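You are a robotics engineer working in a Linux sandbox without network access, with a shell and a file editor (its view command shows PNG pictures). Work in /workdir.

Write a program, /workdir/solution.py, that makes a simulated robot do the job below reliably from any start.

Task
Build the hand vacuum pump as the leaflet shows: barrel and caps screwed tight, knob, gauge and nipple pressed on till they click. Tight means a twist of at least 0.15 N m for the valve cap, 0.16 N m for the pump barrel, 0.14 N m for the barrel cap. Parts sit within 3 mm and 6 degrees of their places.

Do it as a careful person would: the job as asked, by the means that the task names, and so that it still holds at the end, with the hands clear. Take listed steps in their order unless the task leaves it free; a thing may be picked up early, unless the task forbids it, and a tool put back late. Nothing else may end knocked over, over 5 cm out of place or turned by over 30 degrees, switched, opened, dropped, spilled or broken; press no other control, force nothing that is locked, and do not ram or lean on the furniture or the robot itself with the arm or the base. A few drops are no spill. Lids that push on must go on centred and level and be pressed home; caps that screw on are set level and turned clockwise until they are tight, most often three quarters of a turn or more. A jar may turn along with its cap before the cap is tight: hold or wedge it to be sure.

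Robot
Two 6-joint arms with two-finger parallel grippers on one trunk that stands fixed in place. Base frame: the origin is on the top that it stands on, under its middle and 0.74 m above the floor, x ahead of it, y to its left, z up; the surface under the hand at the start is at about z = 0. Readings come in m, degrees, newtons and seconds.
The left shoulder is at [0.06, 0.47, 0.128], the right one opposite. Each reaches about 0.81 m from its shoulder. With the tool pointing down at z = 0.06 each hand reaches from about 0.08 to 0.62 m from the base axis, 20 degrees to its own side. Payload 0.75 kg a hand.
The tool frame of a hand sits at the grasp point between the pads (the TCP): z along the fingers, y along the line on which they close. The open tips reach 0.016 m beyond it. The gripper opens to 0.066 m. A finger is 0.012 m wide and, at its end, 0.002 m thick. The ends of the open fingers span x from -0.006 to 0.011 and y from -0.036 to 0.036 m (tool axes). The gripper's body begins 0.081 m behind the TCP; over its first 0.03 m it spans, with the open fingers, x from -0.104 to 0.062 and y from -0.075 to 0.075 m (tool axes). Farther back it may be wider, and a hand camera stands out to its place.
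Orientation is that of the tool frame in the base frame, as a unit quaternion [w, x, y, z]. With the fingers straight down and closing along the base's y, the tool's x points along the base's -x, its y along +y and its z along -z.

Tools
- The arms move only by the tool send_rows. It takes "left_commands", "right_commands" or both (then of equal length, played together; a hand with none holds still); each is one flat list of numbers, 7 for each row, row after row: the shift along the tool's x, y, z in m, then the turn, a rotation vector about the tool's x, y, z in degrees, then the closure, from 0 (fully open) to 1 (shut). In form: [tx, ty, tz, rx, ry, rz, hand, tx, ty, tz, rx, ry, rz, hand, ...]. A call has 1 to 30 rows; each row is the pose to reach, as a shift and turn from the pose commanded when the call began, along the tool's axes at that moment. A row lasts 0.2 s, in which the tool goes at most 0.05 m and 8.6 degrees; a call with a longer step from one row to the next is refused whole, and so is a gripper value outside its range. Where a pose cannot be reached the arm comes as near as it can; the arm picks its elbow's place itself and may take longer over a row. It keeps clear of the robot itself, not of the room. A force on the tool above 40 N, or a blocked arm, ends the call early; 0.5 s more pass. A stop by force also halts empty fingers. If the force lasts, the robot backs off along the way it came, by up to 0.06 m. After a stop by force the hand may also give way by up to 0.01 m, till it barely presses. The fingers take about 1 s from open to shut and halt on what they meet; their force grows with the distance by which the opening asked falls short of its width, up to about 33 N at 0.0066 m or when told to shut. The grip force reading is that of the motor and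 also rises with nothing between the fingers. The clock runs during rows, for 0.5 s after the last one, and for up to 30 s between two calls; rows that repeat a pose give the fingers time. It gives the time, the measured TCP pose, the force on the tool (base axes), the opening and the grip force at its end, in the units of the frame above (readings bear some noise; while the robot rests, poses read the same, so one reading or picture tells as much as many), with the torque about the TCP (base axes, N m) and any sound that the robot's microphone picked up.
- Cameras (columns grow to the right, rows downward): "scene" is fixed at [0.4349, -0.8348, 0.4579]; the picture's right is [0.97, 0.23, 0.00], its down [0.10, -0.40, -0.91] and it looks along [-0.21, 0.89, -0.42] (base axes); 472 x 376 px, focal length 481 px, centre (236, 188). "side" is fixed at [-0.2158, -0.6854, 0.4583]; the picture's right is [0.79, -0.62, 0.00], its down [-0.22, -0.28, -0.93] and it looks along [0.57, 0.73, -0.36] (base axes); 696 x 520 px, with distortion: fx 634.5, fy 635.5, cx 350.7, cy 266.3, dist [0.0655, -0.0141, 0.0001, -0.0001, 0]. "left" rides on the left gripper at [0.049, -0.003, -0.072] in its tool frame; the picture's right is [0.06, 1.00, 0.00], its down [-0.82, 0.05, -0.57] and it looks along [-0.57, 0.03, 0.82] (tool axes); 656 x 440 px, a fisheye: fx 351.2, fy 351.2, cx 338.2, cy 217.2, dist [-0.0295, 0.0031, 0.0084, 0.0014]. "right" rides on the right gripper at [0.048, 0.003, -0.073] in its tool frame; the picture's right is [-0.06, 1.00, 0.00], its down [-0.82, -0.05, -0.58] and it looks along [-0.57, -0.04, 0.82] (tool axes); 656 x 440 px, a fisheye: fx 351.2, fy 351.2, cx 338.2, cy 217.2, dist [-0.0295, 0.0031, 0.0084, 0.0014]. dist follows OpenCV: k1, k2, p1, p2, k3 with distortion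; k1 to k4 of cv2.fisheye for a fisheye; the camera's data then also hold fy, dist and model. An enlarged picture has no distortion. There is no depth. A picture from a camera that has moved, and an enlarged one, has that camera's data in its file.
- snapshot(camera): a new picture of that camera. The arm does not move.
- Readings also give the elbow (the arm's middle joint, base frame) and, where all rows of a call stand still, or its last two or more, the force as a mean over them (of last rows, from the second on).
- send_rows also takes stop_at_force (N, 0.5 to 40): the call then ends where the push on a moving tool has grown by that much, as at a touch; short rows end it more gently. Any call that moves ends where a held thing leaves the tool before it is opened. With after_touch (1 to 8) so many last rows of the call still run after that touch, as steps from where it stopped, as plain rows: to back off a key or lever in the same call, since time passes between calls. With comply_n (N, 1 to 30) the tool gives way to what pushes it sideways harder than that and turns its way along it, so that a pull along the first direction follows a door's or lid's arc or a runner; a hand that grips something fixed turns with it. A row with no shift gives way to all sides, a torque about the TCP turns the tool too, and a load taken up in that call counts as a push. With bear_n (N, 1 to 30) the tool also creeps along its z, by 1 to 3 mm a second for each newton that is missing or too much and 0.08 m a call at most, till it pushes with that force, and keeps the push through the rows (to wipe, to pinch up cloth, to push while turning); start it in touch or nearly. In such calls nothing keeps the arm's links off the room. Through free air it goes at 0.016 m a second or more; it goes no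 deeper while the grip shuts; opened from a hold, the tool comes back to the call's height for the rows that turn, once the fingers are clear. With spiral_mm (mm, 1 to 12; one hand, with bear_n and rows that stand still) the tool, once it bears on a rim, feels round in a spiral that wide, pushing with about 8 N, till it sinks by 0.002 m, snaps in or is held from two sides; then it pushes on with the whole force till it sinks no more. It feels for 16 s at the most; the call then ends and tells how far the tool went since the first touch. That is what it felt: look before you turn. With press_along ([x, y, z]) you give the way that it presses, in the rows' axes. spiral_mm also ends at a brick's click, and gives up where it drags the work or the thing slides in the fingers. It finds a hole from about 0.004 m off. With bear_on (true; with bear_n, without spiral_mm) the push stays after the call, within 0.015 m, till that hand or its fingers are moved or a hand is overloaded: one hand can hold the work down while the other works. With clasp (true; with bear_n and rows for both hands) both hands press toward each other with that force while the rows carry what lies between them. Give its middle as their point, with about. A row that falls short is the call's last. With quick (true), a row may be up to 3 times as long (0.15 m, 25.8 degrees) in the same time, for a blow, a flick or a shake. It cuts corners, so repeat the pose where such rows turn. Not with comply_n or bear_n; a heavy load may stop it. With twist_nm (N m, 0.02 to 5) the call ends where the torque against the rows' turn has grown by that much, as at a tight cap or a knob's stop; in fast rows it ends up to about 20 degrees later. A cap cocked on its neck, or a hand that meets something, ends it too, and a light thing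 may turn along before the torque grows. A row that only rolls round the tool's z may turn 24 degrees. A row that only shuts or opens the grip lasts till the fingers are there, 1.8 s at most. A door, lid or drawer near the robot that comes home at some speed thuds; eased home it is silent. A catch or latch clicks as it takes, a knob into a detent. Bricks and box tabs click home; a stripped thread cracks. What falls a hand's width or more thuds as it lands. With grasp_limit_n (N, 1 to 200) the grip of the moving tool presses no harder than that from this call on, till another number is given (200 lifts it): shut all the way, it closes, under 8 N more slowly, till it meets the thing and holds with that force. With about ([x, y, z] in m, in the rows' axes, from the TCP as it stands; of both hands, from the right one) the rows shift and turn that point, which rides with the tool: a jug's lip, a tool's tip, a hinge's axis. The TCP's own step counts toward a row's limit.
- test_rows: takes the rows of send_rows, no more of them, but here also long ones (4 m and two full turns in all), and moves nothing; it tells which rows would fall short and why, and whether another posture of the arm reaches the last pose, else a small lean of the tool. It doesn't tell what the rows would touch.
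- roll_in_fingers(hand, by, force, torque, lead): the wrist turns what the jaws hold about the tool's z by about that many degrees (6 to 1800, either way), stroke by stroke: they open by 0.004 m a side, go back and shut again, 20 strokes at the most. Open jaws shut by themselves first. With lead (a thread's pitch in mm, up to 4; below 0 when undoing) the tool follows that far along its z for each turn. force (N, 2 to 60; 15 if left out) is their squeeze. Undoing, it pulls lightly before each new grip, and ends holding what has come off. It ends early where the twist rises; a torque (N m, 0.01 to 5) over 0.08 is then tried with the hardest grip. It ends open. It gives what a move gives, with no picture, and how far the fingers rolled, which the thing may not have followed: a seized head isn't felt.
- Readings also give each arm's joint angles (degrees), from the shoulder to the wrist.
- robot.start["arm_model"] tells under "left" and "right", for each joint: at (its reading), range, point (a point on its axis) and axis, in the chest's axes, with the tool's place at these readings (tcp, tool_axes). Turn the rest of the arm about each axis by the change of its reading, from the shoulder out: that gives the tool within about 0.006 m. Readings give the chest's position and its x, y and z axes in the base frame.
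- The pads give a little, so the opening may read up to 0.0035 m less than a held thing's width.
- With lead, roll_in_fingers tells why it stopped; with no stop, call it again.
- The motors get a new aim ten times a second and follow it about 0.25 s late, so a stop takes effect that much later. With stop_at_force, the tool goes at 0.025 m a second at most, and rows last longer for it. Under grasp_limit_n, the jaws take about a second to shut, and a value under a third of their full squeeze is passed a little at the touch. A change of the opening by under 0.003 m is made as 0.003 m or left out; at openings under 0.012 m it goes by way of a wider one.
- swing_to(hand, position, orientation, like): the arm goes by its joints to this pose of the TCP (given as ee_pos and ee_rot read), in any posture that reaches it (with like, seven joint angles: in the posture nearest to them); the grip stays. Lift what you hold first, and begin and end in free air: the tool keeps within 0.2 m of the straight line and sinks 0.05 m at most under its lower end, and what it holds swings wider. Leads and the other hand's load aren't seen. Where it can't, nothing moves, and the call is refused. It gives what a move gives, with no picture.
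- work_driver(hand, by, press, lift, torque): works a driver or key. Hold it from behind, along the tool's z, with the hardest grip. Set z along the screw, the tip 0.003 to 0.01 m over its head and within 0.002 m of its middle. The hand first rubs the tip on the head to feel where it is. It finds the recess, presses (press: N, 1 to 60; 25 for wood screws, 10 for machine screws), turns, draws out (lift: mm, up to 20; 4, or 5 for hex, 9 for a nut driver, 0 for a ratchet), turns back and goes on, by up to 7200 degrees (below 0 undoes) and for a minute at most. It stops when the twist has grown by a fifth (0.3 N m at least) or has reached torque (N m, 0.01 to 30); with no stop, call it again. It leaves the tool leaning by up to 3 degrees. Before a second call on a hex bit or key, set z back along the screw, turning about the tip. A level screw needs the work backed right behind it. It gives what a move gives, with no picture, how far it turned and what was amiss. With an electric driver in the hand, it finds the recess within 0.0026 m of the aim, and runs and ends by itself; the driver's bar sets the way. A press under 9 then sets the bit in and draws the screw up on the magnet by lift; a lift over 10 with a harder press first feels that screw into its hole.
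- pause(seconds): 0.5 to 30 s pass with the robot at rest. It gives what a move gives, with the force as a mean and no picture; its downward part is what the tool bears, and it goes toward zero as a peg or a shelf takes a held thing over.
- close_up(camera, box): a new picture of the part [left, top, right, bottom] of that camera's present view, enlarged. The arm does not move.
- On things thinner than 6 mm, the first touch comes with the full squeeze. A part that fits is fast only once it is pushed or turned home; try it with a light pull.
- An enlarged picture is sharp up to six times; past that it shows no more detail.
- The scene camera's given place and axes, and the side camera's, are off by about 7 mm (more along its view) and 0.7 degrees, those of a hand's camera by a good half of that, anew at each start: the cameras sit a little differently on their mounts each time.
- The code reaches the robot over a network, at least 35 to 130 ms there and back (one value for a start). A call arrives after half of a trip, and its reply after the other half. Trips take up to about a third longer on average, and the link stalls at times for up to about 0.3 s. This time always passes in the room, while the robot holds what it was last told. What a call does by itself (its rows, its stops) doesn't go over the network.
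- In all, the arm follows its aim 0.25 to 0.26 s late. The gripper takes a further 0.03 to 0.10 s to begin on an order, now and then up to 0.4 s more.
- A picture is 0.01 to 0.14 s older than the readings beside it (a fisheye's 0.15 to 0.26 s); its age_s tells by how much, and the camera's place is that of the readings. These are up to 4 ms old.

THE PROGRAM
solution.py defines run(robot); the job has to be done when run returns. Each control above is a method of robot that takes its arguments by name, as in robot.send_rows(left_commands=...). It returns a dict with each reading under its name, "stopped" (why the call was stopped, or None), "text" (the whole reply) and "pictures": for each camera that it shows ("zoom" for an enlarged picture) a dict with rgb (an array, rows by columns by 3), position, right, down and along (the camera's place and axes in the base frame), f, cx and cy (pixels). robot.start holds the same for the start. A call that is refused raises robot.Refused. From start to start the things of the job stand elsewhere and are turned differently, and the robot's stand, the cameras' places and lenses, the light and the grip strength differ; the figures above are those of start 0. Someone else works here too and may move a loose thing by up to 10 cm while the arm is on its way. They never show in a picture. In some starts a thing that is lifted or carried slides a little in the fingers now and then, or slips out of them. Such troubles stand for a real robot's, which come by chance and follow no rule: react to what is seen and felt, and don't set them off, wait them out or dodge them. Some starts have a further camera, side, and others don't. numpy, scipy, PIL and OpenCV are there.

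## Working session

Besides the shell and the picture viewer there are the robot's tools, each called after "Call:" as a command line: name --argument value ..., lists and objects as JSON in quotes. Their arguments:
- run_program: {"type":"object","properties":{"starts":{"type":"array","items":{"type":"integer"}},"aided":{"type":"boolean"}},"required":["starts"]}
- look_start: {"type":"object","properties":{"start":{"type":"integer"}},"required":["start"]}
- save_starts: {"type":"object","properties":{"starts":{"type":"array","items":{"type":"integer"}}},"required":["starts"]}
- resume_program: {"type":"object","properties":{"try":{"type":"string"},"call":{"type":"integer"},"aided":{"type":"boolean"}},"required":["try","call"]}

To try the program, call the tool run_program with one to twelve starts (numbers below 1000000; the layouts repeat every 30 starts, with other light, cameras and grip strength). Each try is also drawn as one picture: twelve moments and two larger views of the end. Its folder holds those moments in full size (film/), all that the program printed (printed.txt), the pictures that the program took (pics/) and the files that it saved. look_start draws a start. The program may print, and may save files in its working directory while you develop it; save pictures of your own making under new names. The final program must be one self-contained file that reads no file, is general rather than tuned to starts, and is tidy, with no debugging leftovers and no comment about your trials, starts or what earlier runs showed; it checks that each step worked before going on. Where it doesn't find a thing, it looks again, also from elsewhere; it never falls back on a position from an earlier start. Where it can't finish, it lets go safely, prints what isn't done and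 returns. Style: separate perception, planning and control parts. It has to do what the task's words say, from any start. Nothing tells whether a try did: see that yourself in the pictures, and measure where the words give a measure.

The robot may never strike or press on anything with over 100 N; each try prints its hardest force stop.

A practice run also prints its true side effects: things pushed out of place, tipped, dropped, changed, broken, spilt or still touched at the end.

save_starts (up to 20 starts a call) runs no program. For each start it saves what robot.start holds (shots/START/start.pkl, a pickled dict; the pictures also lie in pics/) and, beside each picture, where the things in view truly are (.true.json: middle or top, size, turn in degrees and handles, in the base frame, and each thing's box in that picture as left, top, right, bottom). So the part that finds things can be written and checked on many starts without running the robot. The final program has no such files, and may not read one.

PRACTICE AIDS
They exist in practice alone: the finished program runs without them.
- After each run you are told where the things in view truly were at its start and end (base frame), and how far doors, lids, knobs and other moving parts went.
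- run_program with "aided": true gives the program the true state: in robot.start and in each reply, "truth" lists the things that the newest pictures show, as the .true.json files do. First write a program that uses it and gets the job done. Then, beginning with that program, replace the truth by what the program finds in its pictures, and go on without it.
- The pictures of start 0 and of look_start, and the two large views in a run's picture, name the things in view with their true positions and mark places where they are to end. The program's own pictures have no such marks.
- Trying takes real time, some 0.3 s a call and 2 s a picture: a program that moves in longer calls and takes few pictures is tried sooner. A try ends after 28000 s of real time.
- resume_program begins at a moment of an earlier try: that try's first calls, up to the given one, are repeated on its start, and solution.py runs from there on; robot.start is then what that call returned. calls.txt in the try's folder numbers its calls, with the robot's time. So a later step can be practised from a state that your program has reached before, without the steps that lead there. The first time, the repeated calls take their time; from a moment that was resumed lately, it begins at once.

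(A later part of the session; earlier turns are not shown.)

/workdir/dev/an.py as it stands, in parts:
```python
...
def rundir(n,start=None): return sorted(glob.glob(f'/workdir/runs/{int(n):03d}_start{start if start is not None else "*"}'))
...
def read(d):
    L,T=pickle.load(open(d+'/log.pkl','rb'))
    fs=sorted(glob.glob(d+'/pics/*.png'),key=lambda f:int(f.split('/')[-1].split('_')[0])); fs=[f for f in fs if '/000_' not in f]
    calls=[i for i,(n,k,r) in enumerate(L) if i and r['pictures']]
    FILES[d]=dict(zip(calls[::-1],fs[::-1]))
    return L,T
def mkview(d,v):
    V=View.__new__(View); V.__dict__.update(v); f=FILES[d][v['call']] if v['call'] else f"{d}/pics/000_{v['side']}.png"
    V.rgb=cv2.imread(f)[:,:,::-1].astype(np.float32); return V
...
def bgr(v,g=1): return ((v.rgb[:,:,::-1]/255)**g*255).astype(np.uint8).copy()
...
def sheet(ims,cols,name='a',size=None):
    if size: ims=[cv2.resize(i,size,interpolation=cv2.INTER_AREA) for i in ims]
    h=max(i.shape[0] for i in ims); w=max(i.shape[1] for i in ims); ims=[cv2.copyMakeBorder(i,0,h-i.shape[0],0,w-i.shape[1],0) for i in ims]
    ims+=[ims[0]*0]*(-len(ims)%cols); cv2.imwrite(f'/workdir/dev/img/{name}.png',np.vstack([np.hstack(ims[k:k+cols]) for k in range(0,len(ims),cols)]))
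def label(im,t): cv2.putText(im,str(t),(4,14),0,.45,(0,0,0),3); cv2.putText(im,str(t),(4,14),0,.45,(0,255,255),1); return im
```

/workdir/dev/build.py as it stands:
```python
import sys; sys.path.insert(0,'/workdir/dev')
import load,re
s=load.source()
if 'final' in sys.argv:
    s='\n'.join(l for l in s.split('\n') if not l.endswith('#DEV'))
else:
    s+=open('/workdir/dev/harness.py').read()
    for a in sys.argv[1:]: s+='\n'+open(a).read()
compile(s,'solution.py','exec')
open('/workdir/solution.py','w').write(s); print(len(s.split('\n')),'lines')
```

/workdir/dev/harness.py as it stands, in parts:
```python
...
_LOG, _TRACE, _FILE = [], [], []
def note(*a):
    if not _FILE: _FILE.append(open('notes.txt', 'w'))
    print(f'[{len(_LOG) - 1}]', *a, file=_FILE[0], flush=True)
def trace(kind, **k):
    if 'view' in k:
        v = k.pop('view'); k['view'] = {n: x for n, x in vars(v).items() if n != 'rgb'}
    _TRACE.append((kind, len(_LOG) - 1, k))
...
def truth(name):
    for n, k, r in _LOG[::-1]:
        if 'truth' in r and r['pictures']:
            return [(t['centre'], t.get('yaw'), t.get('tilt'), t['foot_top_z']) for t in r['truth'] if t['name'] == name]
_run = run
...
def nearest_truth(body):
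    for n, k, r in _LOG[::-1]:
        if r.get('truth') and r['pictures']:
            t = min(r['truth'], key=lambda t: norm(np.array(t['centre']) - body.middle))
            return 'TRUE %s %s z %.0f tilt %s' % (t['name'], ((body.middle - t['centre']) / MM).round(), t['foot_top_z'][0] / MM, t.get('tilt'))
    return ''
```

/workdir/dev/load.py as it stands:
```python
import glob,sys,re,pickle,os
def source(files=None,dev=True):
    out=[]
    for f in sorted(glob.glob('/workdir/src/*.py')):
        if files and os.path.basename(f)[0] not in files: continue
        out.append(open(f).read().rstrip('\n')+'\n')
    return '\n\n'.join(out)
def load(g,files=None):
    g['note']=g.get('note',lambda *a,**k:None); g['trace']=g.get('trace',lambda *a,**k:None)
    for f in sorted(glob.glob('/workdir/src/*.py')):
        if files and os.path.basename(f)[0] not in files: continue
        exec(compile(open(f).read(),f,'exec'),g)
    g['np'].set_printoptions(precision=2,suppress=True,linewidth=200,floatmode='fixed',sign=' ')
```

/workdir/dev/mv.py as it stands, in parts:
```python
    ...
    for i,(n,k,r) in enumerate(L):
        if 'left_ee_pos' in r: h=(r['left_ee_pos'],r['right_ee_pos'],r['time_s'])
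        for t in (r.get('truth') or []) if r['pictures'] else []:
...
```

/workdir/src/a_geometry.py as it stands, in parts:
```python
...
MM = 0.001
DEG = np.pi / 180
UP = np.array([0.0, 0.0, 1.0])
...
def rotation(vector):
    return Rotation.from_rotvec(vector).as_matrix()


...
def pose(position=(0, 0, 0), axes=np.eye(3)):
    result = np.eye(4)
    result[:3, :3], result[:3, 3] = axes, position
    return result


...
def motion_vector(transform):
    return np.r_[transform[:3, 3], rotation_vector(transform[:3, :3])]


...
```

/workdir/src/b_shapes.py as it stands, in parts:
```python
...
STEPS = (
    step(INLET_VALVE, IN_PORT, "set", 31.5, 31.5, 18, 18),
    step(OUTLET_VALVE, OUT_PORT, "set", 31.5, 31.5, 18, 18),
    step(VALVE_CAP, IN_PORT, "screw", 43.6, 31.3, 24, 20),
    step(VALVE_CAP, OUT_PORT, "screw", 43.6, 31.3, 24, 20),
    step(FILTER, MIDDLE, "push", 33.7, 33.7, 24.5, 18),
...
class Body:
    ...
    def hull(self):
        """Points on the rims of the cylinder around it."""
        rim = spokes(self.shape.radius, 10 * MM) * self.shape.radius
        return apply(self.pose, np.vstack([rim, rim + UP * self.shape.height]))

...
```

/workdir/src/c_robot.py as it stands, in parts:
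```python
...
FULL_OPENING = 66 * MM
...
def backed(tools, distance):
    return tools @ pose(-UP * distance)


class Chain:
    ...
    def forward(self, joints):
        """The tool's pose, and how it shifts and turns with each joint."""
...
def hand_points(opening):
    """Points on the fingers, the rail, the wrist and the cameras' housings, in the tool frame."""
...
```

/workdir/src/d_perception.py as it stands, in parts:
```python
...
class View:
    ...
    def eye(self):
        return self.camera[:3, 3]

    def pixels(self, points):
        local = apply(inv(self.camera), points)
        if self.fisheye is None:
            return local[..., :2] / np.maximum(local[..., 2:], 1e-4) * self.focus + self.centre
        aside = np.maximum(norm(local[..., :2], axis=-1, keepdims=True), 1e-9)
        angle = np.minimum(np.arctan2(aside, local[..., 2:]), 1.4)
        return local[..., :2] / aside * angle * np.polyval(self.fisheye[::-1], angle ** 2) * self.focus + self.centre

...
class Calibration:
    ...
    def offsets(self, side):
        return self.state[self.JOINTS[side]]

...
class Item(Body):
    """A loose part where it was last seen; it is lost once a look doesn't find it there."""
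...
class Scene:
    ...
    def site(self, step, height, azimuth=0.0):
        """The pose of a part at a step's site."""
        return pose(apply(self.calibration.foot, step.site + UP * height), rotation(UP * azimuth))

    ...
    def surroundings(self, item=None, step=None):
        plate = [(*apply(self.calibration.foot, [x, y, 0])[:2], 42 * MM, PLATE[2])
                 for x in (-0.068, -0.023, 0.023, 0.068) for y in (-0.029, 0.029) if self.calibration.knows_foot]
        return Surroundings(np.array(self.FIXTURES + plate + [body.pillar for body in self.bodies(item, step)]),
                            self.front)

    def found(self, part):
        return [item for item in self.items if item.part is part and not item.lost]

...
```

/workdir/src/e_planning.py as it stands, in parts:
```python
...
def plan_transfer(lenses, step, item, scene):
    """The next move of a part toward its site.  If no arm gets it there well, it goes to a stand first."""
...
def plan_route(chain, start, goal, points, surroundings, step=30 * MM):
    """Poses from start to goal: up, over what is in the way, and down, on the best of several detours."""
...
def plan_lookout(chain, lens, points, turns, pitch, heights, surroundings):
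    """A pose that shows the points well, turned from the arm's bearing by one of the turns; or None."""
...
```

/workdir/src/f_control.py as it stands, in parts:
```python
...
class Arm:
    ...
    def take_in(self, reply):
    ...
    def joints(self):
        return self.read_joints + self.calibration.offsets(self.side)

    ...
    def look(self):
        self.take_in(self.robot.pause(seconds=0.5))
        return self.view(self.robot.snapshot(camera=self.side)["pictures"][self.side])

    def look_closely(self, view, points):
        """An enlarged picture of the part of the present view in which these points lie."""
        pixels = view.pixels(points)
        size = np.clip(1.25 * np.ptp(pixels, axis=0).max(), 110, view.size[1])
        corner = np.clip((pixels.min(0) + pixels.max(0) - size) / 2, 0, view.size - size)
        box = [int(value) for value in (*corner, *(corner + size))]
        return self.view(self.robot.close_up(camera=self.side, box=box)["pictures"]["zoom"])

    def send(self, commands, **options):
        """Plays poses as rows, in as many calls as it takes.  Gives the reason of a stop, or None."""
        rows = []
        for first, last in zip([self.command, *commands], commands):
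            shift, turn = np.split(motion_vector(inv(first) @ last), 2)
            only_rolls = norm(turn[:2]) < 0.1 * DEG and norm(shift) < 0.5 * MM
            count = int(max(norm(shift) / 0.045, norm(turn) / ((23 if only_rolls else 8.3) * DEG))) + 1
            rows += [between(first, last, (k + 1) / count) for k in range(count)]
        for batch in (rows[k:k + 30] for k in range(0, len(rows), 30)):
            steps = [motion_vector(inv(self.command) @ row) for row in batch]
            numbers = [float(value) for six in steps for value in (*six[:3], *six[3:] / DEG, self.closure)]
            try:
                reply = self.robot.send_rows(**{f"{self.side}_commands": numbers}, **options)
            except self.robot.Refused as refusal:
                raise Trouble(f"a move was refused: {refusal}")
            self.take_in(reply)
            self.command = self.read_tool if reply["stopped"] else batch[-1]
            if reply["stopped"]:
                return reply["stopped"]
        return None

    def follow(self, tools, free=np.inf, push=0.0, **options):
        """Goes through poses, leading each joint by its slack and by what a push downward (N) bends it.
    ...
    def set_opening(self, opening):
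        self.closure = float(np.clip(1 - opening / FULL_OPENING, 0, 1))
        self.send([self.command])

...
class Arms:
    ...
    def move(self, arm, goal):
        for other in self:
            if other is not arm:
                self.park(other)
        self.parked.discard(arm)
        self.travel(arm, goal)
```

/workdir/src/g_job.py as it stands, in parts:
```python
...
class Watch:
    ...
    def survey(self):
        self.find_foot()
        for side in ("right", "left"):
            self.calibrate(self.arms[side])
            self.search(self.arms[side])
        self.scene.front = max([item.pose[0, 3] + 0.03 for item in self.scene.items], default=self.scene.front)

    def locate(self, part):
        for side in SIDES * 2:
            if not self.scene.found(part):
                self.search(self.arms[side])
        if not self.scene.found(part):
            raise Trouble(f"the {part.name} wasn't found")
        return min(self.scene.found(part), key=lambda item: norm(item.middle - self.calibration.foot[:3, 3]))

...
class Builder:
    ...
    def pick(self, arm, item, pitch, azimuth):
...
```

```bash
cd /workdir; sed -i "s/t = min(r\['truth'\], key/t = min([t for t in r['truth'] if 'foot_top_z' in t] or [dict(name='-', centre=[9,9,9], foot_top_z=[0])], key/" dev/harness.py
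cat > dev/drop1.py <<'E'
def _run(robot):
    b = Builder(robot); b.watch.survey(); sc = b.scene
    rng = np.random.default_rng(int(abs(robot.start['left_ee_pos'][0]) * 1e4 + abs(robot.start['right_ee_pos'][1]) * 1e7))
    for step in STEPS[:3] + STEPS[4:]:
        try:
            if not sc.found(step.part): continue
            item = b.watch.locate(step.part)
            t = plan_transfer(b.watch.lenses, step, item, sc); arm = b.arms[t.side]
            b.pick(arm, item, t.pitch, t.take)
            goal = backed((sc.site(step, step.clear + 8 * MM, t.give) if t.stand is None else pose(t.stand + UP * 8 * MM, rotation(UP * t.give))) @ inv(arm.load.pose), 30 * MM)
            route = plan_route(arm.chain, arm.tool, goal, np.vstack([hand_points(arm.opening), arm.load.hull()]), sc.surroundings())
            k = max(1, int(rng.uniform(0.1, 0.95) * len(route)))
            cmds = [arm.chain.forward(j - arm.calibration.offsets(arm.side))[0] for j in arm.chain.joints(np.array(route[:k + 3]))]
            rows = []
            for n, c in enumerate(cmds):
                six = motion_vector(inv(arm.command) @ c); rows += [*six[:3], *six[3:] / DEG, 1.0 if n < k - 1 else 0.0]
            try:
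                r = robot.send_rows(**{arm.side + '_commands': [float(v) for v in rows]}); arm.take_in(r); arm.command = arm.read_tool; arm.closure = 0.0
            except robot.Refused as e:
                note('refused', e); arm.follow(route[:k]); arm.set_opening(FULL_OPENING)
            at = (route[min(k, len(route) - 1)] @ arm.load.pose)[:3, 3]; arm.load = None
            robot.pause(seconds=3)
            seen = None
            for turn in (0, 80):
                c = np.array(seen['centre']) if seen else at * [1, 1, 0]
                pts = c + np.array([[x, y, 0] for x in (-.06, 0, .06) for y in (-.06, 0, .06)])
                tool = plan_lookout(arm.chain, b.watch.lenses[arm.side], pts, np.array([turn, -turn, turn + 40]) * DEG, -8 * DEG, (0.16, 0.2), sc.surroundings())
                if tool is None: continue
                b.arms.move(arm, tool); v = arm.look()
                ts = [x for x in _LOG[-1][2].get('truth', []) if x['name'] == step.part.name and not any(norm(i.middle - x['centre']) < .015 for i in sc.items)]
                if ts:
                    seen = ts[0]; call = len(_LOG) - 1
                    rad = np.hypot(step.part.shape.radius, step.part.shape.height / 2)
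                    z = arm.look_closely(v, np.array(seen['centre']) + np.vstack([np.eye(3), -np.eye(3)]) * rad)
                    trace('drop', view=v, name=step.part.name, truth=seen, at=at, foot=sc.calibration.foot, items=[(i.part.name, i.pose) for i in sc.items]); trace('dropzoom', view=z)
            note('DROP', step.part.name, at / MM, seen and ((np.array(seen['centre']) - at * [1, 1, 0]) / MM, seen['tilt'], seen['yaw'], seen['foot_top_z']))
            if seen:
                sc.items.append(Item(step.part.shape, pose(np.array(seen['centre']) - UP * step.part.shape.height / 2), replace(step.part, name='x')))
        except Trouble as e:
            note('TROUBLE', e)
            for a in b.arms:
                if a.load: a.set_opening(FULL_OPENING); a.load = None
E
python3 dev/build.py dev/drop1.py
```

```text
1772 lines
```

Call:
run_program --starts '[91,93,95,97,99,101]' --aided true

```text
start 91: the program ran to its end; ended at 464 s after 326 calls; force stops 0; side effects: none; picture: runs/030_start91/film.png
truly, at the start (base frame, m): pump foot middle [0.343, -0.104, 0.018], turned -22.0 degrees; air filter middle [0.27, 0.142, 0.017], turned -90.0 degrees; inlet valve middle [0.358, 0.142, 0.017], turned -90.0 degrees; outlet valve middle [0.446, 0.142, 0.017], turned -90.0 degrees; piston spring middle [0.27, -0.282, 0.025], turned -90.0 degrees; piston middle [0.446, -0.282, 0.041], turned -90.0 degrees; valve cap middle [0.275, 0.332, 0.015], turned -14.0 degrees; valve cap middle [0.358, 0.238, 0.019], turned -90.0 degrees; pump barrel middle [0.446, -0.378, 0.049], turned -90.0 degrees; barrel cap middle [0.358, -0.378, 0.014], turned -90.0 degrees; pump knob middle [0.358, -0.282, 0.021], turned -90.0 degrees; vacuum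 gauge middle [0.27, -0.378, 0.019], turned -90.0 degrees; hose nipple middle [0.446, 0.238, 0.021], turned -90.0 degrees; pump valve tray middle [0.37, 0.19, 0.006], turned -90.0 degrees; pump barrel tray middle [0.37, -0.33, 0.006], turned -90.0 degrees; hand pump leaflet middle [0.627, 0.21, 0.133], turned -90.0 degrees
truly, at the end (base frame, m): pump foot middle [0.343, -0.104, 0.018], turned -22.0 degrees; air filter middle [0.217, 0.043, 0.012], turned -34.0 degrees; inlet valve middle [0.337, 0.151, 0.012], turned 0.0 degrees; outlet valve middle [0.447, 0.142, 0.017], turned -87.0 degrees; piston spring middle [0.325, -0.107, 0.039], turned -116.0 degrees; piston middle [0.49, -0.184, 0.012], turned 131.0 degrees; valve cap middle [0.275, 0.332, 0.015], turned -14.0 degrees; valve cap middle [0.266, -0.039, 0.033], turned 6.0 degrees; pump barrel middle [0.3, -0.176, 0.033], turned -173.0 degrees; barrel cap middle [0.365, -0.333, 0.014], turned -81.0 degrees; pump knob middle [0.44, 0.05, 0.017], turned -104.0 degrees; vacuum gauge middle [0.27, -0.378, 0.019], turned -90.0 degrees; hose nipple middle [0.392, 0.129, 0.021], turned -76.0 degrees; pump valve tray middle [0.37, 0.19, 0.006], turned -90.0 degrees; hand pump leaflet middle [0.627, 0.21, 0.133], turned -90.0 degrees; pump barrel tray middle [0.37, -0.33, 0.006], turned -90.0 degrees

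start 93: the program ran to its end; ended at 522 s after 361 calls; force stops 0; side effects: none; picture: runs/030_start93/film.png
truly, at the start (base frame, m): pump foot middle [0.284, 0.042, 0.018], turned -53.0 degrees; air filter middle [0.22, 0.242, 0.017], turned -90.0 degrees; inlet valve middle [0.308, 0.242, 0.017], turned -90.0 degrees; outlet valve middle [0.396, 0.242, 0.017], turned -90.0 degrees; piston spring middle [0.22, -0.182, 0.025], turned -90.0 degrees; piston middle [0.396, -0.182, 0.041], turned -90.0 degrees; valve cap middle [0.124, 0.286, 0.015], turned 43.0 degrees; valve cap middle [0.308, 0.338, 0.019], turned -90.0 degrees; pump barrel middle [0.396, -0.278, 0.049], turned -90.0 degrees; barrel cap middle [0.308, -0.278, 0.014], turned -90.0 degrees; pump knob middle [0.308, -0.182, 0.021], turned -90.0 degrees; vacuum gauge middle [0.22, -0.278, 0.019], turned -90.0 degrees; hose nipple middle [0.396, 0.338, 0.021], turned -90.0 degrees; pump valve tray middle [0.32, 0.29, 0.006], turned -90.0 degrees; pump barrel tray middle [0.32, -0.23, 0.006], turned -90.0 degrees; hand pump leaflet middle [0.577, 0.31, 0.133], turned -90.0 degrees
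truly, at the end (base frame, m): pump foot middle [0.284, 0.042, 0.018], turned -53.0 degrees; air filter middle [0.293, 0.23, 0.016], turned 27.0 degrees; inlet valve middle [0.31, 0.242, 0.017], turned -92.0 degrees; outlet valve middle [0.375, 0.143, 0.008], turned 169.0 degrees; piston spring middle [0.184, 0.005, 0.016], turned -52.0 degrees; piston middle [0.368, -0.191, 0.016], turned 42.0 degrees; valve cap middle [0.103, 0.349, 0.015], turned 125.0 degrees; valve cap middle [0.308, 0.338, 0.019], turned -90.0 degrees; pump barrel middle [0.669, -0.034, 0.022], turned -167.0 degrees; barrel cap middle [0.306, -0.039, 0.028], turned -69.0 degrees; pump knob middle [0.238, -0.192, 0.022], turned -107.0 degrees; vacuum gauge middle [0.206, -0.105, 0.021], turned -99.0 degrees; hose nipple middle [0.307, 0.137, 0.011], turned 92.0 degrees; pump barrel tray middle [0.32, -0.23, 0.006], turned -90.0 degrees; pump valve tray middle [0.32, 0.29, 0.006], turned -90.0 degrees; hand pump leaflet middle [0.577, 0.31, 0.133], turned -90.0 degrees

start 95: the program ran to its end; ended at 537 s after 386 calls; force stops 0; side effects: none; picture: runs/030_start95/film.png
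truly, at the start (base frame, m): pump foot middle [0.329, 0.06, 0.018], turned 146.0 degrees; air filter middle [0.27, 0.292, 0.017], turned -90.0 degrees; inlet valve middle [0.358, 0.292, 0.017], turned -90.0 degrees; outlet valve middle [0.446, 0.292, 0.017], turned -90.0 degrees; piston spring middle [0.27, -0.132, 0.025], turned -90.0 degrees; piston middle [0.446, -0.132, 0.041], turned -90.0 degrees; valve cap middle [0.309, 0.387, 0.019], turned 168.0 degrees; valve cap middle [0.358, 0.388, 0.019], turned -90.0 degrees; pump barrel middle [0.446, -0.228, 0.049], turned -90.0 degrees; barrel cap middle [0.358, -0.228, 0.014], turned -90.0 degrees; pump knob middle [0.358, -0.132, 0.021], turned -90.0 degrees; vacuum gauge middle [0.27, -0.228, 0.019], turned -90.0 degrees; hose nipple middle [0.446, 0.388, 0.021], turned -90.0 degrees; pump barrel tray middle [0.37, -0.18, 0.006], turned -90.0 degrees; pump valve tray middle [0.37, 0.34, 0.006], turned -90.0 degrees; hand pump leaflet middle [0.627, 0.36, 0.133], turned -90.0 degrees
truly, at the end (base frame, m): pump foot middle [0.329, 0.06, 0.018], turned 146.0 degrees; air filter middle [0.274, 0.267, 0.017], turned -88.0 degrees; inlet valve middle [0.356, 0.187, 0.008], turned -11.0 degrees; outlet valve middle [0.434, 0.276, 0.017], turned -86.0 degrees; piston spring middle [0.281, -0.121, 0.025], turned -91.0 degrees; piston middle [0.335, 0.01, 0.055], turned 35.0 degrees; valve cap middle [0.358, 0.062, 0.034], turned 113.0 degrees; valve cap middle [0.358, 0.388, 0.019], turned -90.0 degrees; pump barrel middle [0.412, -0.199, 0.049], turned -79.0 degrees; barrel cap middle [0.335, -0.222, 0.014], turned -84.0 degrees; pump knob middle [0.229, -0.051, 0.018], turned 8.0 degrees; vacuum gauge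 middle [0.272, -0.046, 0.015], turned 117.0 degrees; hose nipple middle [0.427, 0.189, 0.011], turned 140.0 degrees; pump barrel tray middle [0.37, -0.18, 0.006], turned -90.0 degrees; pump valve tray middle [0.37, 0.34, 0.006], turned -90.0 degrees; hand pump leaflet middle [0.627, 0.36, 0.133], turned -90.0 degrees

start 97: the program ran to its end; ended at 465 s after 330 calls; force stops 0; side effects: none; picture: runs/030_start97/film.png
truly, at the start (base frame, m): pump foot middle [0.375, -0.079, 0.018], turned -96.0 degrees; air filter middle [0.27, 0.142, 0.017], turned -90.0 degrees; inlet valve middle [0.358, 0.142, 0.017], turned -90.0 degrees; outlet valve middle [0.446, 0.142, 0.017], turned -90.0 degrees; piston spring middle [0.27, -0.282, 0.025], turned -90.0 degrees; piston middle [0.446, -0.282, 0.041], turned -90.0 degrees; valve cap middle [0.241, 0.265, 0.019], turned -83.0 degrees; valve cap middle [0.358, 0.238, 0.019], turned -90.0 degrees; pump barrel middle [0.446, -0.378, 0.049], turned -90.0 degrees; barrel cap middle [0.358, -0.378, 0.014], turned -90.0 degrees; pump knob middle [0.358, -0.282, 0.021], turned -90.0 degrees; vacuum gauge middle [0.27, -0.378, 0.019], turned -90.0 degrees; hose nipple middle [0.446, 0.238, 0.021], turned -90.0 degrees; pump valve tray middle [0.37, 0.19, 0.006], turned -90.0 degrees; hand pump leaflet middle [0.627, 0.21, 0.133], turned -90.0 degrees; pump barrel tray middle [0.37, -0.33, 0.006], turned -90.0 degrees
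truly, at the end (base frame, m): pump foot middle [0.375, -0.079, 0.018], turned -96.0 degrees; air filter middle [0.405, -0.05, 0.03], turned -53.0 degrees; inlet valve middle [0.386, 0.046, 0.007], turned -98.0 degrees; outlet valve middle [0.403, 0.027, 0.007], turned -109.0 degrees; piston spring middle [0.276, -0.283, 0.025], turned -91.0 degrees; piston middle [0.446, -0.283, 0.041], turned -90.0 degrees; valve cap middle [0.241, 0.265, 0.019], turned -83.0 degrees; valve cap middle [0.364, 0.223, 0.019], turned -94.0 degrees; pump barrel middle [0.463, -0.33, 0.049], turned -90.0 degrees; barrel cap middle [0.377, -0.222, 0.021], turned -73.0 degrees; pump knob middle [0.358, -0.282, 0.021], turned -93.0 degrees; vacuum gauge middle [0.276, -0.364, 0.019], turned -84.0 degrees; hose nipple middle [0.447, 0.228, 0.021], turned -87.0 degrees; pump barrel tray middle [0.37, -0.33, 0.006], turned -90.0 degrees; dishcloth middle [0.323, -0.67, 0.018], its own corners [[0.313, -0.583, 0.003], [0.255, -0.706, 0.001], [0.365, -0.766, 0.001], [0.408, -0.556, 0.001]], 29% lying open; pump valve tray middle [0.37, 0.19, 0.006], turned -90.0 degrees

start 99: the program ran to its end; ended at 546 s after 355 calls; force stops 0; side effects: none; picture: runs/030_start99/film.png
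truly, at the start (base frame, m): pump foot middle [0.326, -0.082, 0.018], turned 4.0 degrees; air filter middle [0.188, 0.199, 0.017], turned -102.0 degrees; inlet valve middle [0.274, 0.181, 0.017], turned -102.0 degrees; outlet valve middle [0.36, 0.163, 0.017], turned -102.0 degrees; piston spring middle [0.22, -0.232, 0.025], turned -90.0 degrees; piston middle [0.396, -0.232, 0.041], turned -90.0 degrees; valve cap middle [0.191, 0.246, 0.019], turned 58.0 degrees; valve cap middle [0.294, 0.275, 0.019], turned -102.0 degrees; pump barrel middle [0.396, -0.328, 0.049], turned -90.0 degrees; barrel cap middle [0.308, -0.328, 0.014], turned -90.0 degrees; pump knob middle [0.308, -0.232, 0.021], turned -90.0 degrees; vacuum gauge middle [0.22, -0.328, 0.019], turned -90.0 degrees; hose nipple middle [0.38, 0.257, 0.021], turned -102.0 degrees; pump valve tray middle [0.296, 0.225, 0.006], turned -102.0 degrees; pump barrel tray middle [0.32, -0.28, 0.006], turned -90.0 degrees; hand pump leaflet middle [0.583, 0.271, 0.133], turned -91.0 degrees
truly, at the end (base frame, m): pump foot middle [0.326, -0.082, 0.018], turned 4.0 degrees; air filter middle [0.188, 0.195, 0.017], turned -99.0 degrees; inlet valve middle [0.244, 0.039, 0.008], turned 177.0 degrees; outlet valve middle [0.393, 0.063, 0.008], turned -60.0 degrees; piston spring middle [0.268, -0.212, 0.02], turned -180.0 degrees; piston middle [0.361, -0.089, 0.055], turned -104.0 degrees; valve cap middle [0.191, 0.246, 0.019], turned 58.0 degrees; valve cap middle [0.307, 0.061, 0.015], turned 4.0 degrees; pump barrel middle [0.34, -0.265, 0.049], turned -71.0 degrees; barrel cap middle [0.323, -0.064, 0.032], turned -70.0 degrees; pump knob middle [0.315, -0.108, 0.036], turned 30.0 degrees; vacuum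 gauge middle [0.208, -0.316, 0.021], turned -112.0 degrees; hose nipple middle [0.337, 0.223, 0.021], turned -120.0 degrees; pump barrel tray middle [0.32, -0.28, 0.006], turned -90.0 degrees; dishcloth middle [0.273, -0.62, 0.018], its own corners [[0.263, -0.533, 0.003], [0.205, -0.656, 0.001], [0.315, -0.716, 0.001], [0.358, -0.506, 0.001]], 29% lying open; pump valve tray middle [0.296, 0.225, 0.006], turned -102.0 degrees

start 101: the program ran to its end; ended at 507 s after 339 calls; force stops 0; side effects: none; picture: runs/030_start101/film.png
truly, at the start (base frame, m): pump foot middle [0.351, 0.094, 0.018], turned -60.0 degrees; air filter middle [0.27, 0.292, 0.017], turned -90.0 degrees; inlet valve middle [0.358, 0.292, 0.017], turned -90.0 degrees; outlet valve middle [0.446, 0.292, 0.017], turned -90.0 degrees; piston spring middle [0.27, -0.132, 0.025], turned -90.0 degrees; piston middle [0.446, -0.132, 0.041], turned -90.0 degrees; valve cap middle [0.294, 0.418, 0.019], turned 45.0 degrees; valve cap middle [0.358, 0.388, 0.019], turned -90.0 degrees; pump barrel middle [0.446, -0.228, 0.049], turned -90.0 degrees; barrel cap middle [0.358, -0.228, 0.014], turned -90.0 degrees; pump knob middle [0.358, -0.132, 0.021], turned -90.0 degrees; vacuum gauge middle [0.27, -0.228, 0.019], turned -90.0 degrees; hose nipple middle [0.446, 0.388, 0.021], turned -90.0 degrees; pump valve tray middle [0.37, 0.34, 0.006], turned -90.0 degrees; pump barrel tray middle [0.37, -0.18, 0.006], turned -90.0 degrees; hand pump leaflet middle [0.627, 0.36, 0.133], turned -90.0 degrees
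truly, at the end (base frame, m): pump foot middle [0.351, 0.094, 0.018], turned -60.0 degrees; air filter middle [0.314, 0.214, 0.012], turned 125.0 degrees; inlet valve middle [0.35, 0.277, 0.012], turned -28.0 degrees; outlet valve middle [0.5, 0.077, 0.008], turned -93.0 degrees; piston spring middle [0.259, -0.048, 0.015], turned 65.0 degrees; piston middle [0.273, 0.016, 0.012], turned -14.0 degrees; valve cap middle [0.294, 0.418, 0.019], turned 45.0 degrees; valve cap middle [0.331, 0.394, 0.02], turned -108.0 degrees; pump barrel middle [0.415, -0.031, 0.023], turned 123.0 degrees; barrel cap middle [0.36, -0.135, 0.036], turned -119.0 degrees; pump knob middle [0.36, -0.133, 0.021], turned -93.0 degrees; vacuum gauge middle [0.339, -0.093, 0.021], turned 126.0 degrees; hose nipple middle [0.333, 0.17, 0.049], turned -101.0 degrees; pump barrel tray middle [0.37, -0.18, 0.006], turned -90.0 degrees; pump valve tray middle [0.37, 0.34, 0.006], turned -90.0 degrees; hand pump leaflet middle [0.627, 0.36, 0.133], turned -90.0 degrees
```

```bash
cd /workdir; grep -H -E "DROP|TROUBLE|refused|Error" runs/030_*/notes.txt | sed -E 's/runs.030_start//; s/.notes.txt:/ /; s/array//; s/ +/ /g; s/\[ /[/g; s/\.[0-9]{2}([] ,])/\1/g; s/DROP //' | cut -c1-110
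cd dev; cat > dz.py <<'E'
from an import *
ims={}
for d in rundir(30):
    L,T=read(d); last=None
    for n,(kind,i,k) in enumerate(T):
        if kind=='drop' and k['truth']['tilt']>3:
            v=mkview(d,T[n+1][2]['view']); ims.setdefault(k['name'],[]).append(label(cv2.resize(bgr(v),(200,200),interpolation=cv2.INTER_AREA),'%s:%d t%d'%(d.split('start')[1],i,k['truth']['tilt'])))
al=[]
for n,l in ims.items(): al+=l[::2]
print(len(al)); sheet(al,8)
E
python3 dz.py
```

```text
101 [107] inlet valve [347 250 42] (([2, 26, 12]), 90, -28.0, [0.001, 0.022])
101 [131] outlet valve [402 47 69] (([97, 29, 8]), 90, -93.0, [0.0, 0.016])
101 [155] valve cap [348 340 39] (([-17, 53, 20]), 90, -108.0, [0.003, 0.037])
101 [179] air filter [346 138 64] (([-32, 75, 12]), 90, 125.0, [-0.002, 0.025])
101 [204] piston spring [335 29 62] (([-76, -77, 15]), 90, 65.0, [-0.006, 0.037])
101 [221] refused row 1 steps farther than a row can; nothing moved
101 [232] pump barrel [355 92 110] (([59, -123, 23]), 92, 123.0, [-0.012, 0.057])
101 [248] refused commands must be a list of 7 to 210 entries
101 [260] piston [308 -25 117] (([-2, -14, 37]), 0, 108.0, [0.0, 0.073])
101 [285] barrel cap [359 -77 102] (([-0, -53, 36]), 0, -108.0, [0.026, 0.046])
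101 [285] TROUBLE no arm can bring the pump knob to its place
101 [311] hose nipple [296 109 75] (([36, 60, 49]), 0, -101.0, [0.032, 0.067])
101 [337] vacuum gauge [330 14 95] (([8, -107, 21]), 61, 126.0, [-0.011, 0.052])
91 [102] inlet valve [320 31 52] (([17, 119, 12]), 90, 0.0, [0.003, 0])
91 [126] outlet valve [440 93 37] (([6, 48, 17]), 0, -87.0, [0.004, 0])
91 [150] valve cap [287 -55 81] (([-21, 16, 33]), 180, 6.0, [0.018, 0.047])
91 [174] air filter [332 -28 60] (([-115, 71, 12]), 90, -34.0, [-0.004, 0.028])
91 [200] piston spring [352 -87 82] (([-17, -38, 39]), 0, -102.0, [0.018, 0])
91 [226] pump barrel [340 -165 90] (([1, -2, 46]), 49, -54.0, [-0.007, 0.099])
91 [251] piston [362 -107 134] (([127, -76, 12]), 102, 131.0, [-0.018, 0.041])
91 [275] barrel cap [357 -289 78] (([7, -43, 14]), 0, -81.0, [0.004, 0.024])
91 [300] pump knob [352 -87 187] (([87, 137, 17]), 180, -104.0, [0.0, 0.034])
91 [326] hose nipple [370 70 50] (([21, 58, 21]), 0, -76.0, [0.004, 0.039])
91 [326] TROUBLE no arm can bring the vacuum gauge to its place
93 [108] inlet valve [296 200 43] (([12, 40, 17]), 0, -92.0, [0.004, 0])
93 [132] outlet valve [370 114 52] (([4, 28, 8]), 90, 169.0, [-0.002, 0.017])
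93 [157] valve cap [189 206 50] (([-86, 142, 15]), 90, 125.0, [-0.004, 0.035])
93 [181] air filter [253 173 45] (([39, 56, 16]), 90, 27.0, [-0.001, 0.032])
93 [207] piston spring [293 29 76] (([-109, -24, 16]), 90, -52.0, [-0.003, 0.035])
93 [233] pump barrel [296 -92 75] (([372, 58, 22]), 92, -167.0, [-0.013, 0.057])
93 [259] piston [356 -75 82] (([11, -115, 16]), 102, 42.0, [-0.011, 0.042])
93 [283] barrel cap [301 23 174] (([5, -62, 28]), 0, -69.0, [0.018, 0.038])
93 [308] pump knob [306 -39 129] (([-68, -152, 22]), 66, -107.0, [-0.009, 0.053])
93 [335] hose nipple [248 75 71] (([58, 61, 11]), 90, 92.0, [-0.004, 0.026])
93 [361] vacuum gauge [278 -31 71] (([-72, -73, 21]), 158, -99.0, [-0.002, 0.043])
95 [132] inlet valve [362 157 49] (([-6, 29, 8]), 90, -11.0, [-0.003, 0.018])
95 [156] outlet valve [395 234 42] (([38, 41, 17]), 0, -86.0, [0.004, 0])
95 [170] refused row 1 steps farther than a row can; nothing moved
95 [181] valve cap [369 33 77] (([-11, 28, 34]), 90, 113.0, [0.013, 0.055])
95 [205] air filter [283 214 44] (([-9, 52, 17]), 0, -88.0, [0.004, 0])
95 [231] piston spring [287 -65 48] (([-6, -55, 25]), 0, -91.0, [0.004, 0.046])
95 [257] pump barrel [392 -162 63] (([19, -36, 49]), 0, -79.0, [0.004, 0.094])
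95 [283] piston [322 29 139] (([12, -22, 55]), 0, 33.0, [0.018, 0.091])
95 [307] barrel cap [309 -152 74] (([24, -69, 14]), 0, -84.0, [0.004, 0.024])
95 [332] pump knob [331 -19 133] (([-91, -26, 18]), 66, 45.0, [-0.013, 0.049])
95 [359] hose nipple [394 117 68] (([32, 71, 11]), 90, 140.0, [-0.003, 0.025])
95 [385] vacuum gauge [302 54 113] (([-30, -100, 15]), 180, 117.0, [0.0, 0.029])
97 [101] inlet valve [409 -5 68] (([-6, 48, 8]), 90, -79.0, [-0.003, 0.018])
97 [125] outlet valve [415 -6 52] (([-12, 33, 7]), 90, -109.0, [-0.001, 0.016])
97 [149] valve cap [376 166 44] (([-135, 98, 19]), 0, -83.0, [0.004, 0.033])
97 [174] air filter [407 -87 69] (([-2, 37, 30]), 90, -53.0, [0.016, 0.043])
97 [199] piston spring [302 -240 37] (([-26, -42, 25]), 0, -91.0, [0.004, 0.046])
97 [204] TROUBLE the pump barrel wasn't where it had been
97 [229] piston [440 -236 54] (([5, -46, 41]), 0, -90.0, [0.004, 0.077])
97 [253] barrel cap [386 -173 139] (([-9, -48, 21]), 0, -73.0, [0.011, 0.031])
97 [278] pump knob [366 -260 47] (([-8, -21, 21]), 0, -93.0, [0.004, 0.038])
97 [304] hose nipple [421 165 40] (([25, 62, 21]), 0, -87.0, [0.004, 0.039])
97 [330] vacuum gauge [294 -305 67] (([-18, -58, 19]), 0, -84.0, [0.004, 0.033])
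99 [98] inlet valve [258 -20 62] (([-14, 59, 8]), 90, 177.0, [-0.002, 0.017])
99 [122] outlet valve [385 -0 60] (([7, 63, 8]), 90, -60.0, [-0.003, 0.018])
99 [147] valve cap [258 -37 77] (([-67, 283, 19]), 0, 58.0, [0.004, 0.033])
99 [171] air filter [213 150 39] (([-25, 44, 17]), 0, -99.0, [0.004, 0])
99 [197] piston spring [286 -130 60] (([-18, -81, 20]), 90, -180.0, [0.0, 0.039])
99 [223] pump barrel [320 -214 64] (([19, -50, 49]), 0, -71.0, [0.004, 0.094])
99 [248] piston [327 -63 146] (([13, -39, 55]), 0, -112.0, [0.018, 0.091])
99 [262] refused row 1 steps farther than a row can; nothing moved
99 [273] barrel cap [327 -63 187] (([-4, -0, 32]), 0, -70.0, [0.022, 0.042])
99 [289] refused row 1 steps farther than a row can; nothing moved
99 [300] pump knob [318 -99 155] (([-3, -8, 36]), 67, 30.0, [0.004, 0.068])
99 [327] hose nipple [293 192 41] (([43, 30, 21]), 0, -120.0, [0.004, 0.039])
99 [353] vacuum gauge [253 -287 81] (([-45, -28, 21]), 61, -112.0, [-0.011, 0.052])
35
```

View /workdir/dev/img/a.png

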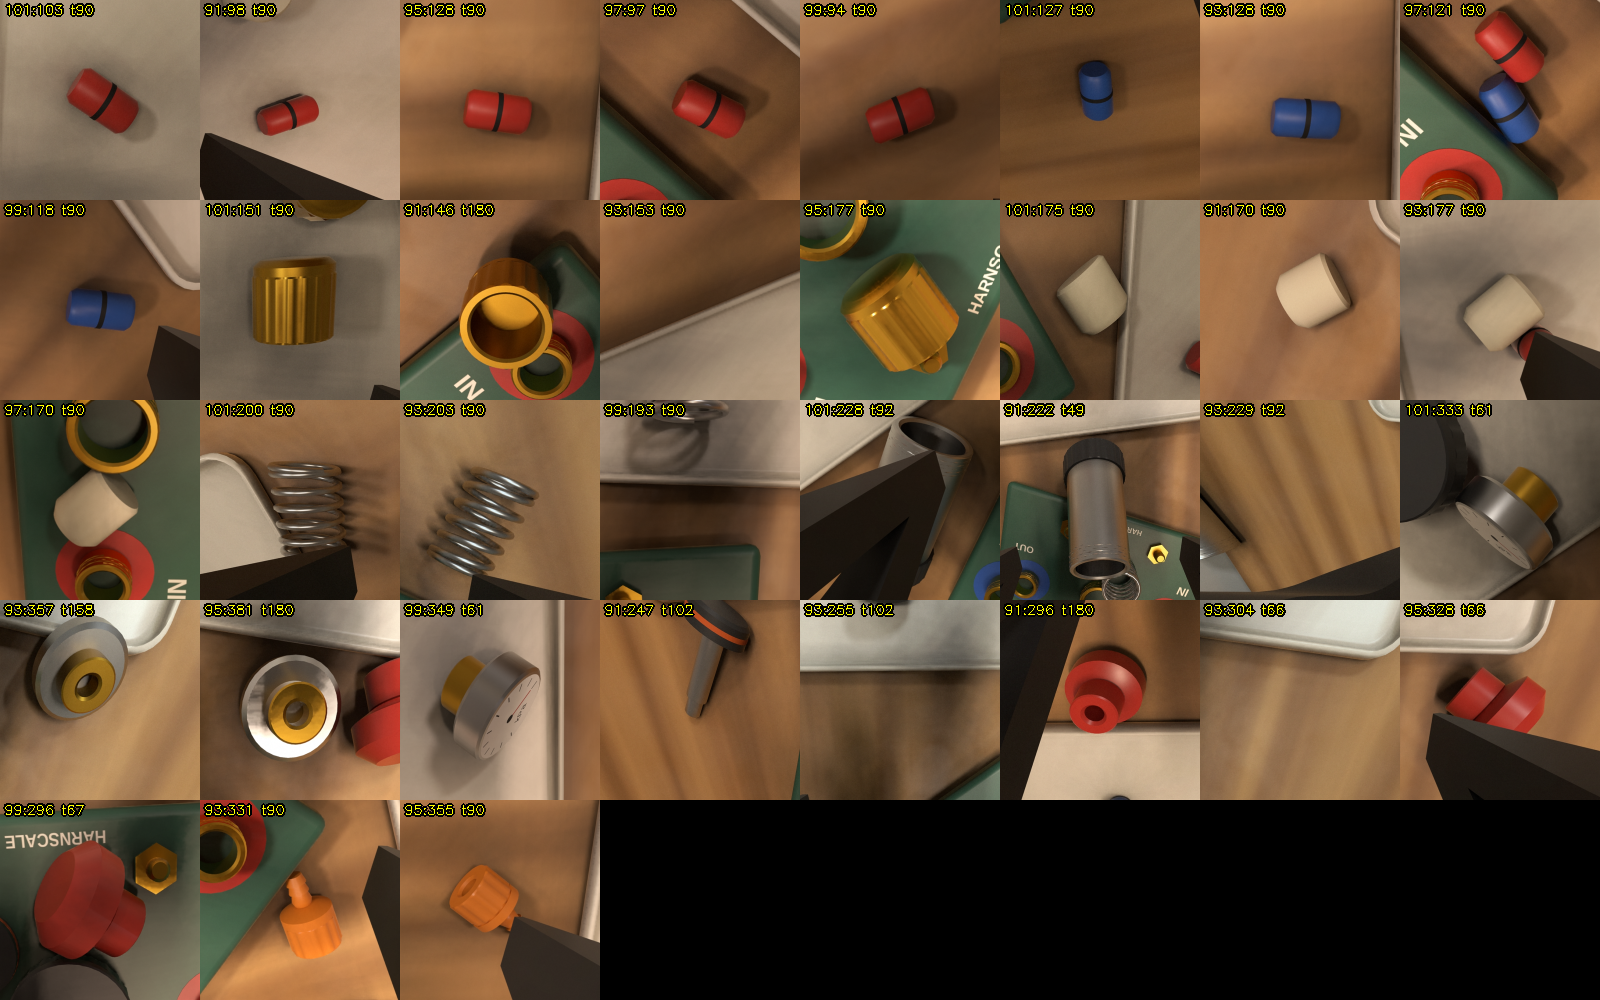

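```bash
cd /workdir/dev; cat > dz2.py <<'E'
from an import *
want=[(95,128),(93,128),(99,94),(101,103),(91,170),(93,177),(101,151),(93,203)]
al=[]
for s,c in want:
    d=rundir(30,s)[0]; L,T=read(d)
    for n,(kind,i,k) in enumerate(T):
        if kind=='drop' and i==c:
            v=mkview(d,T[n+1][2]['view']); im=bgr(v,0.8); p=v.pixels(np.array(k['truth']['centre'])); h=im.shape[0]
            r=int(h*0.34); x,y=np.clip(p,r,h-r).astype(int)
            al.append(label(cv2.resize(im[y-r:y+r,x-r:x+r],(400,400),interpolation=cv2.INTER_CUBIC),'%s:%d yaw %s'%(s,i,k['truth']['yaw'])))
sheet(al,4)
E
python3 dz2.py
```

```text
(no output)
```

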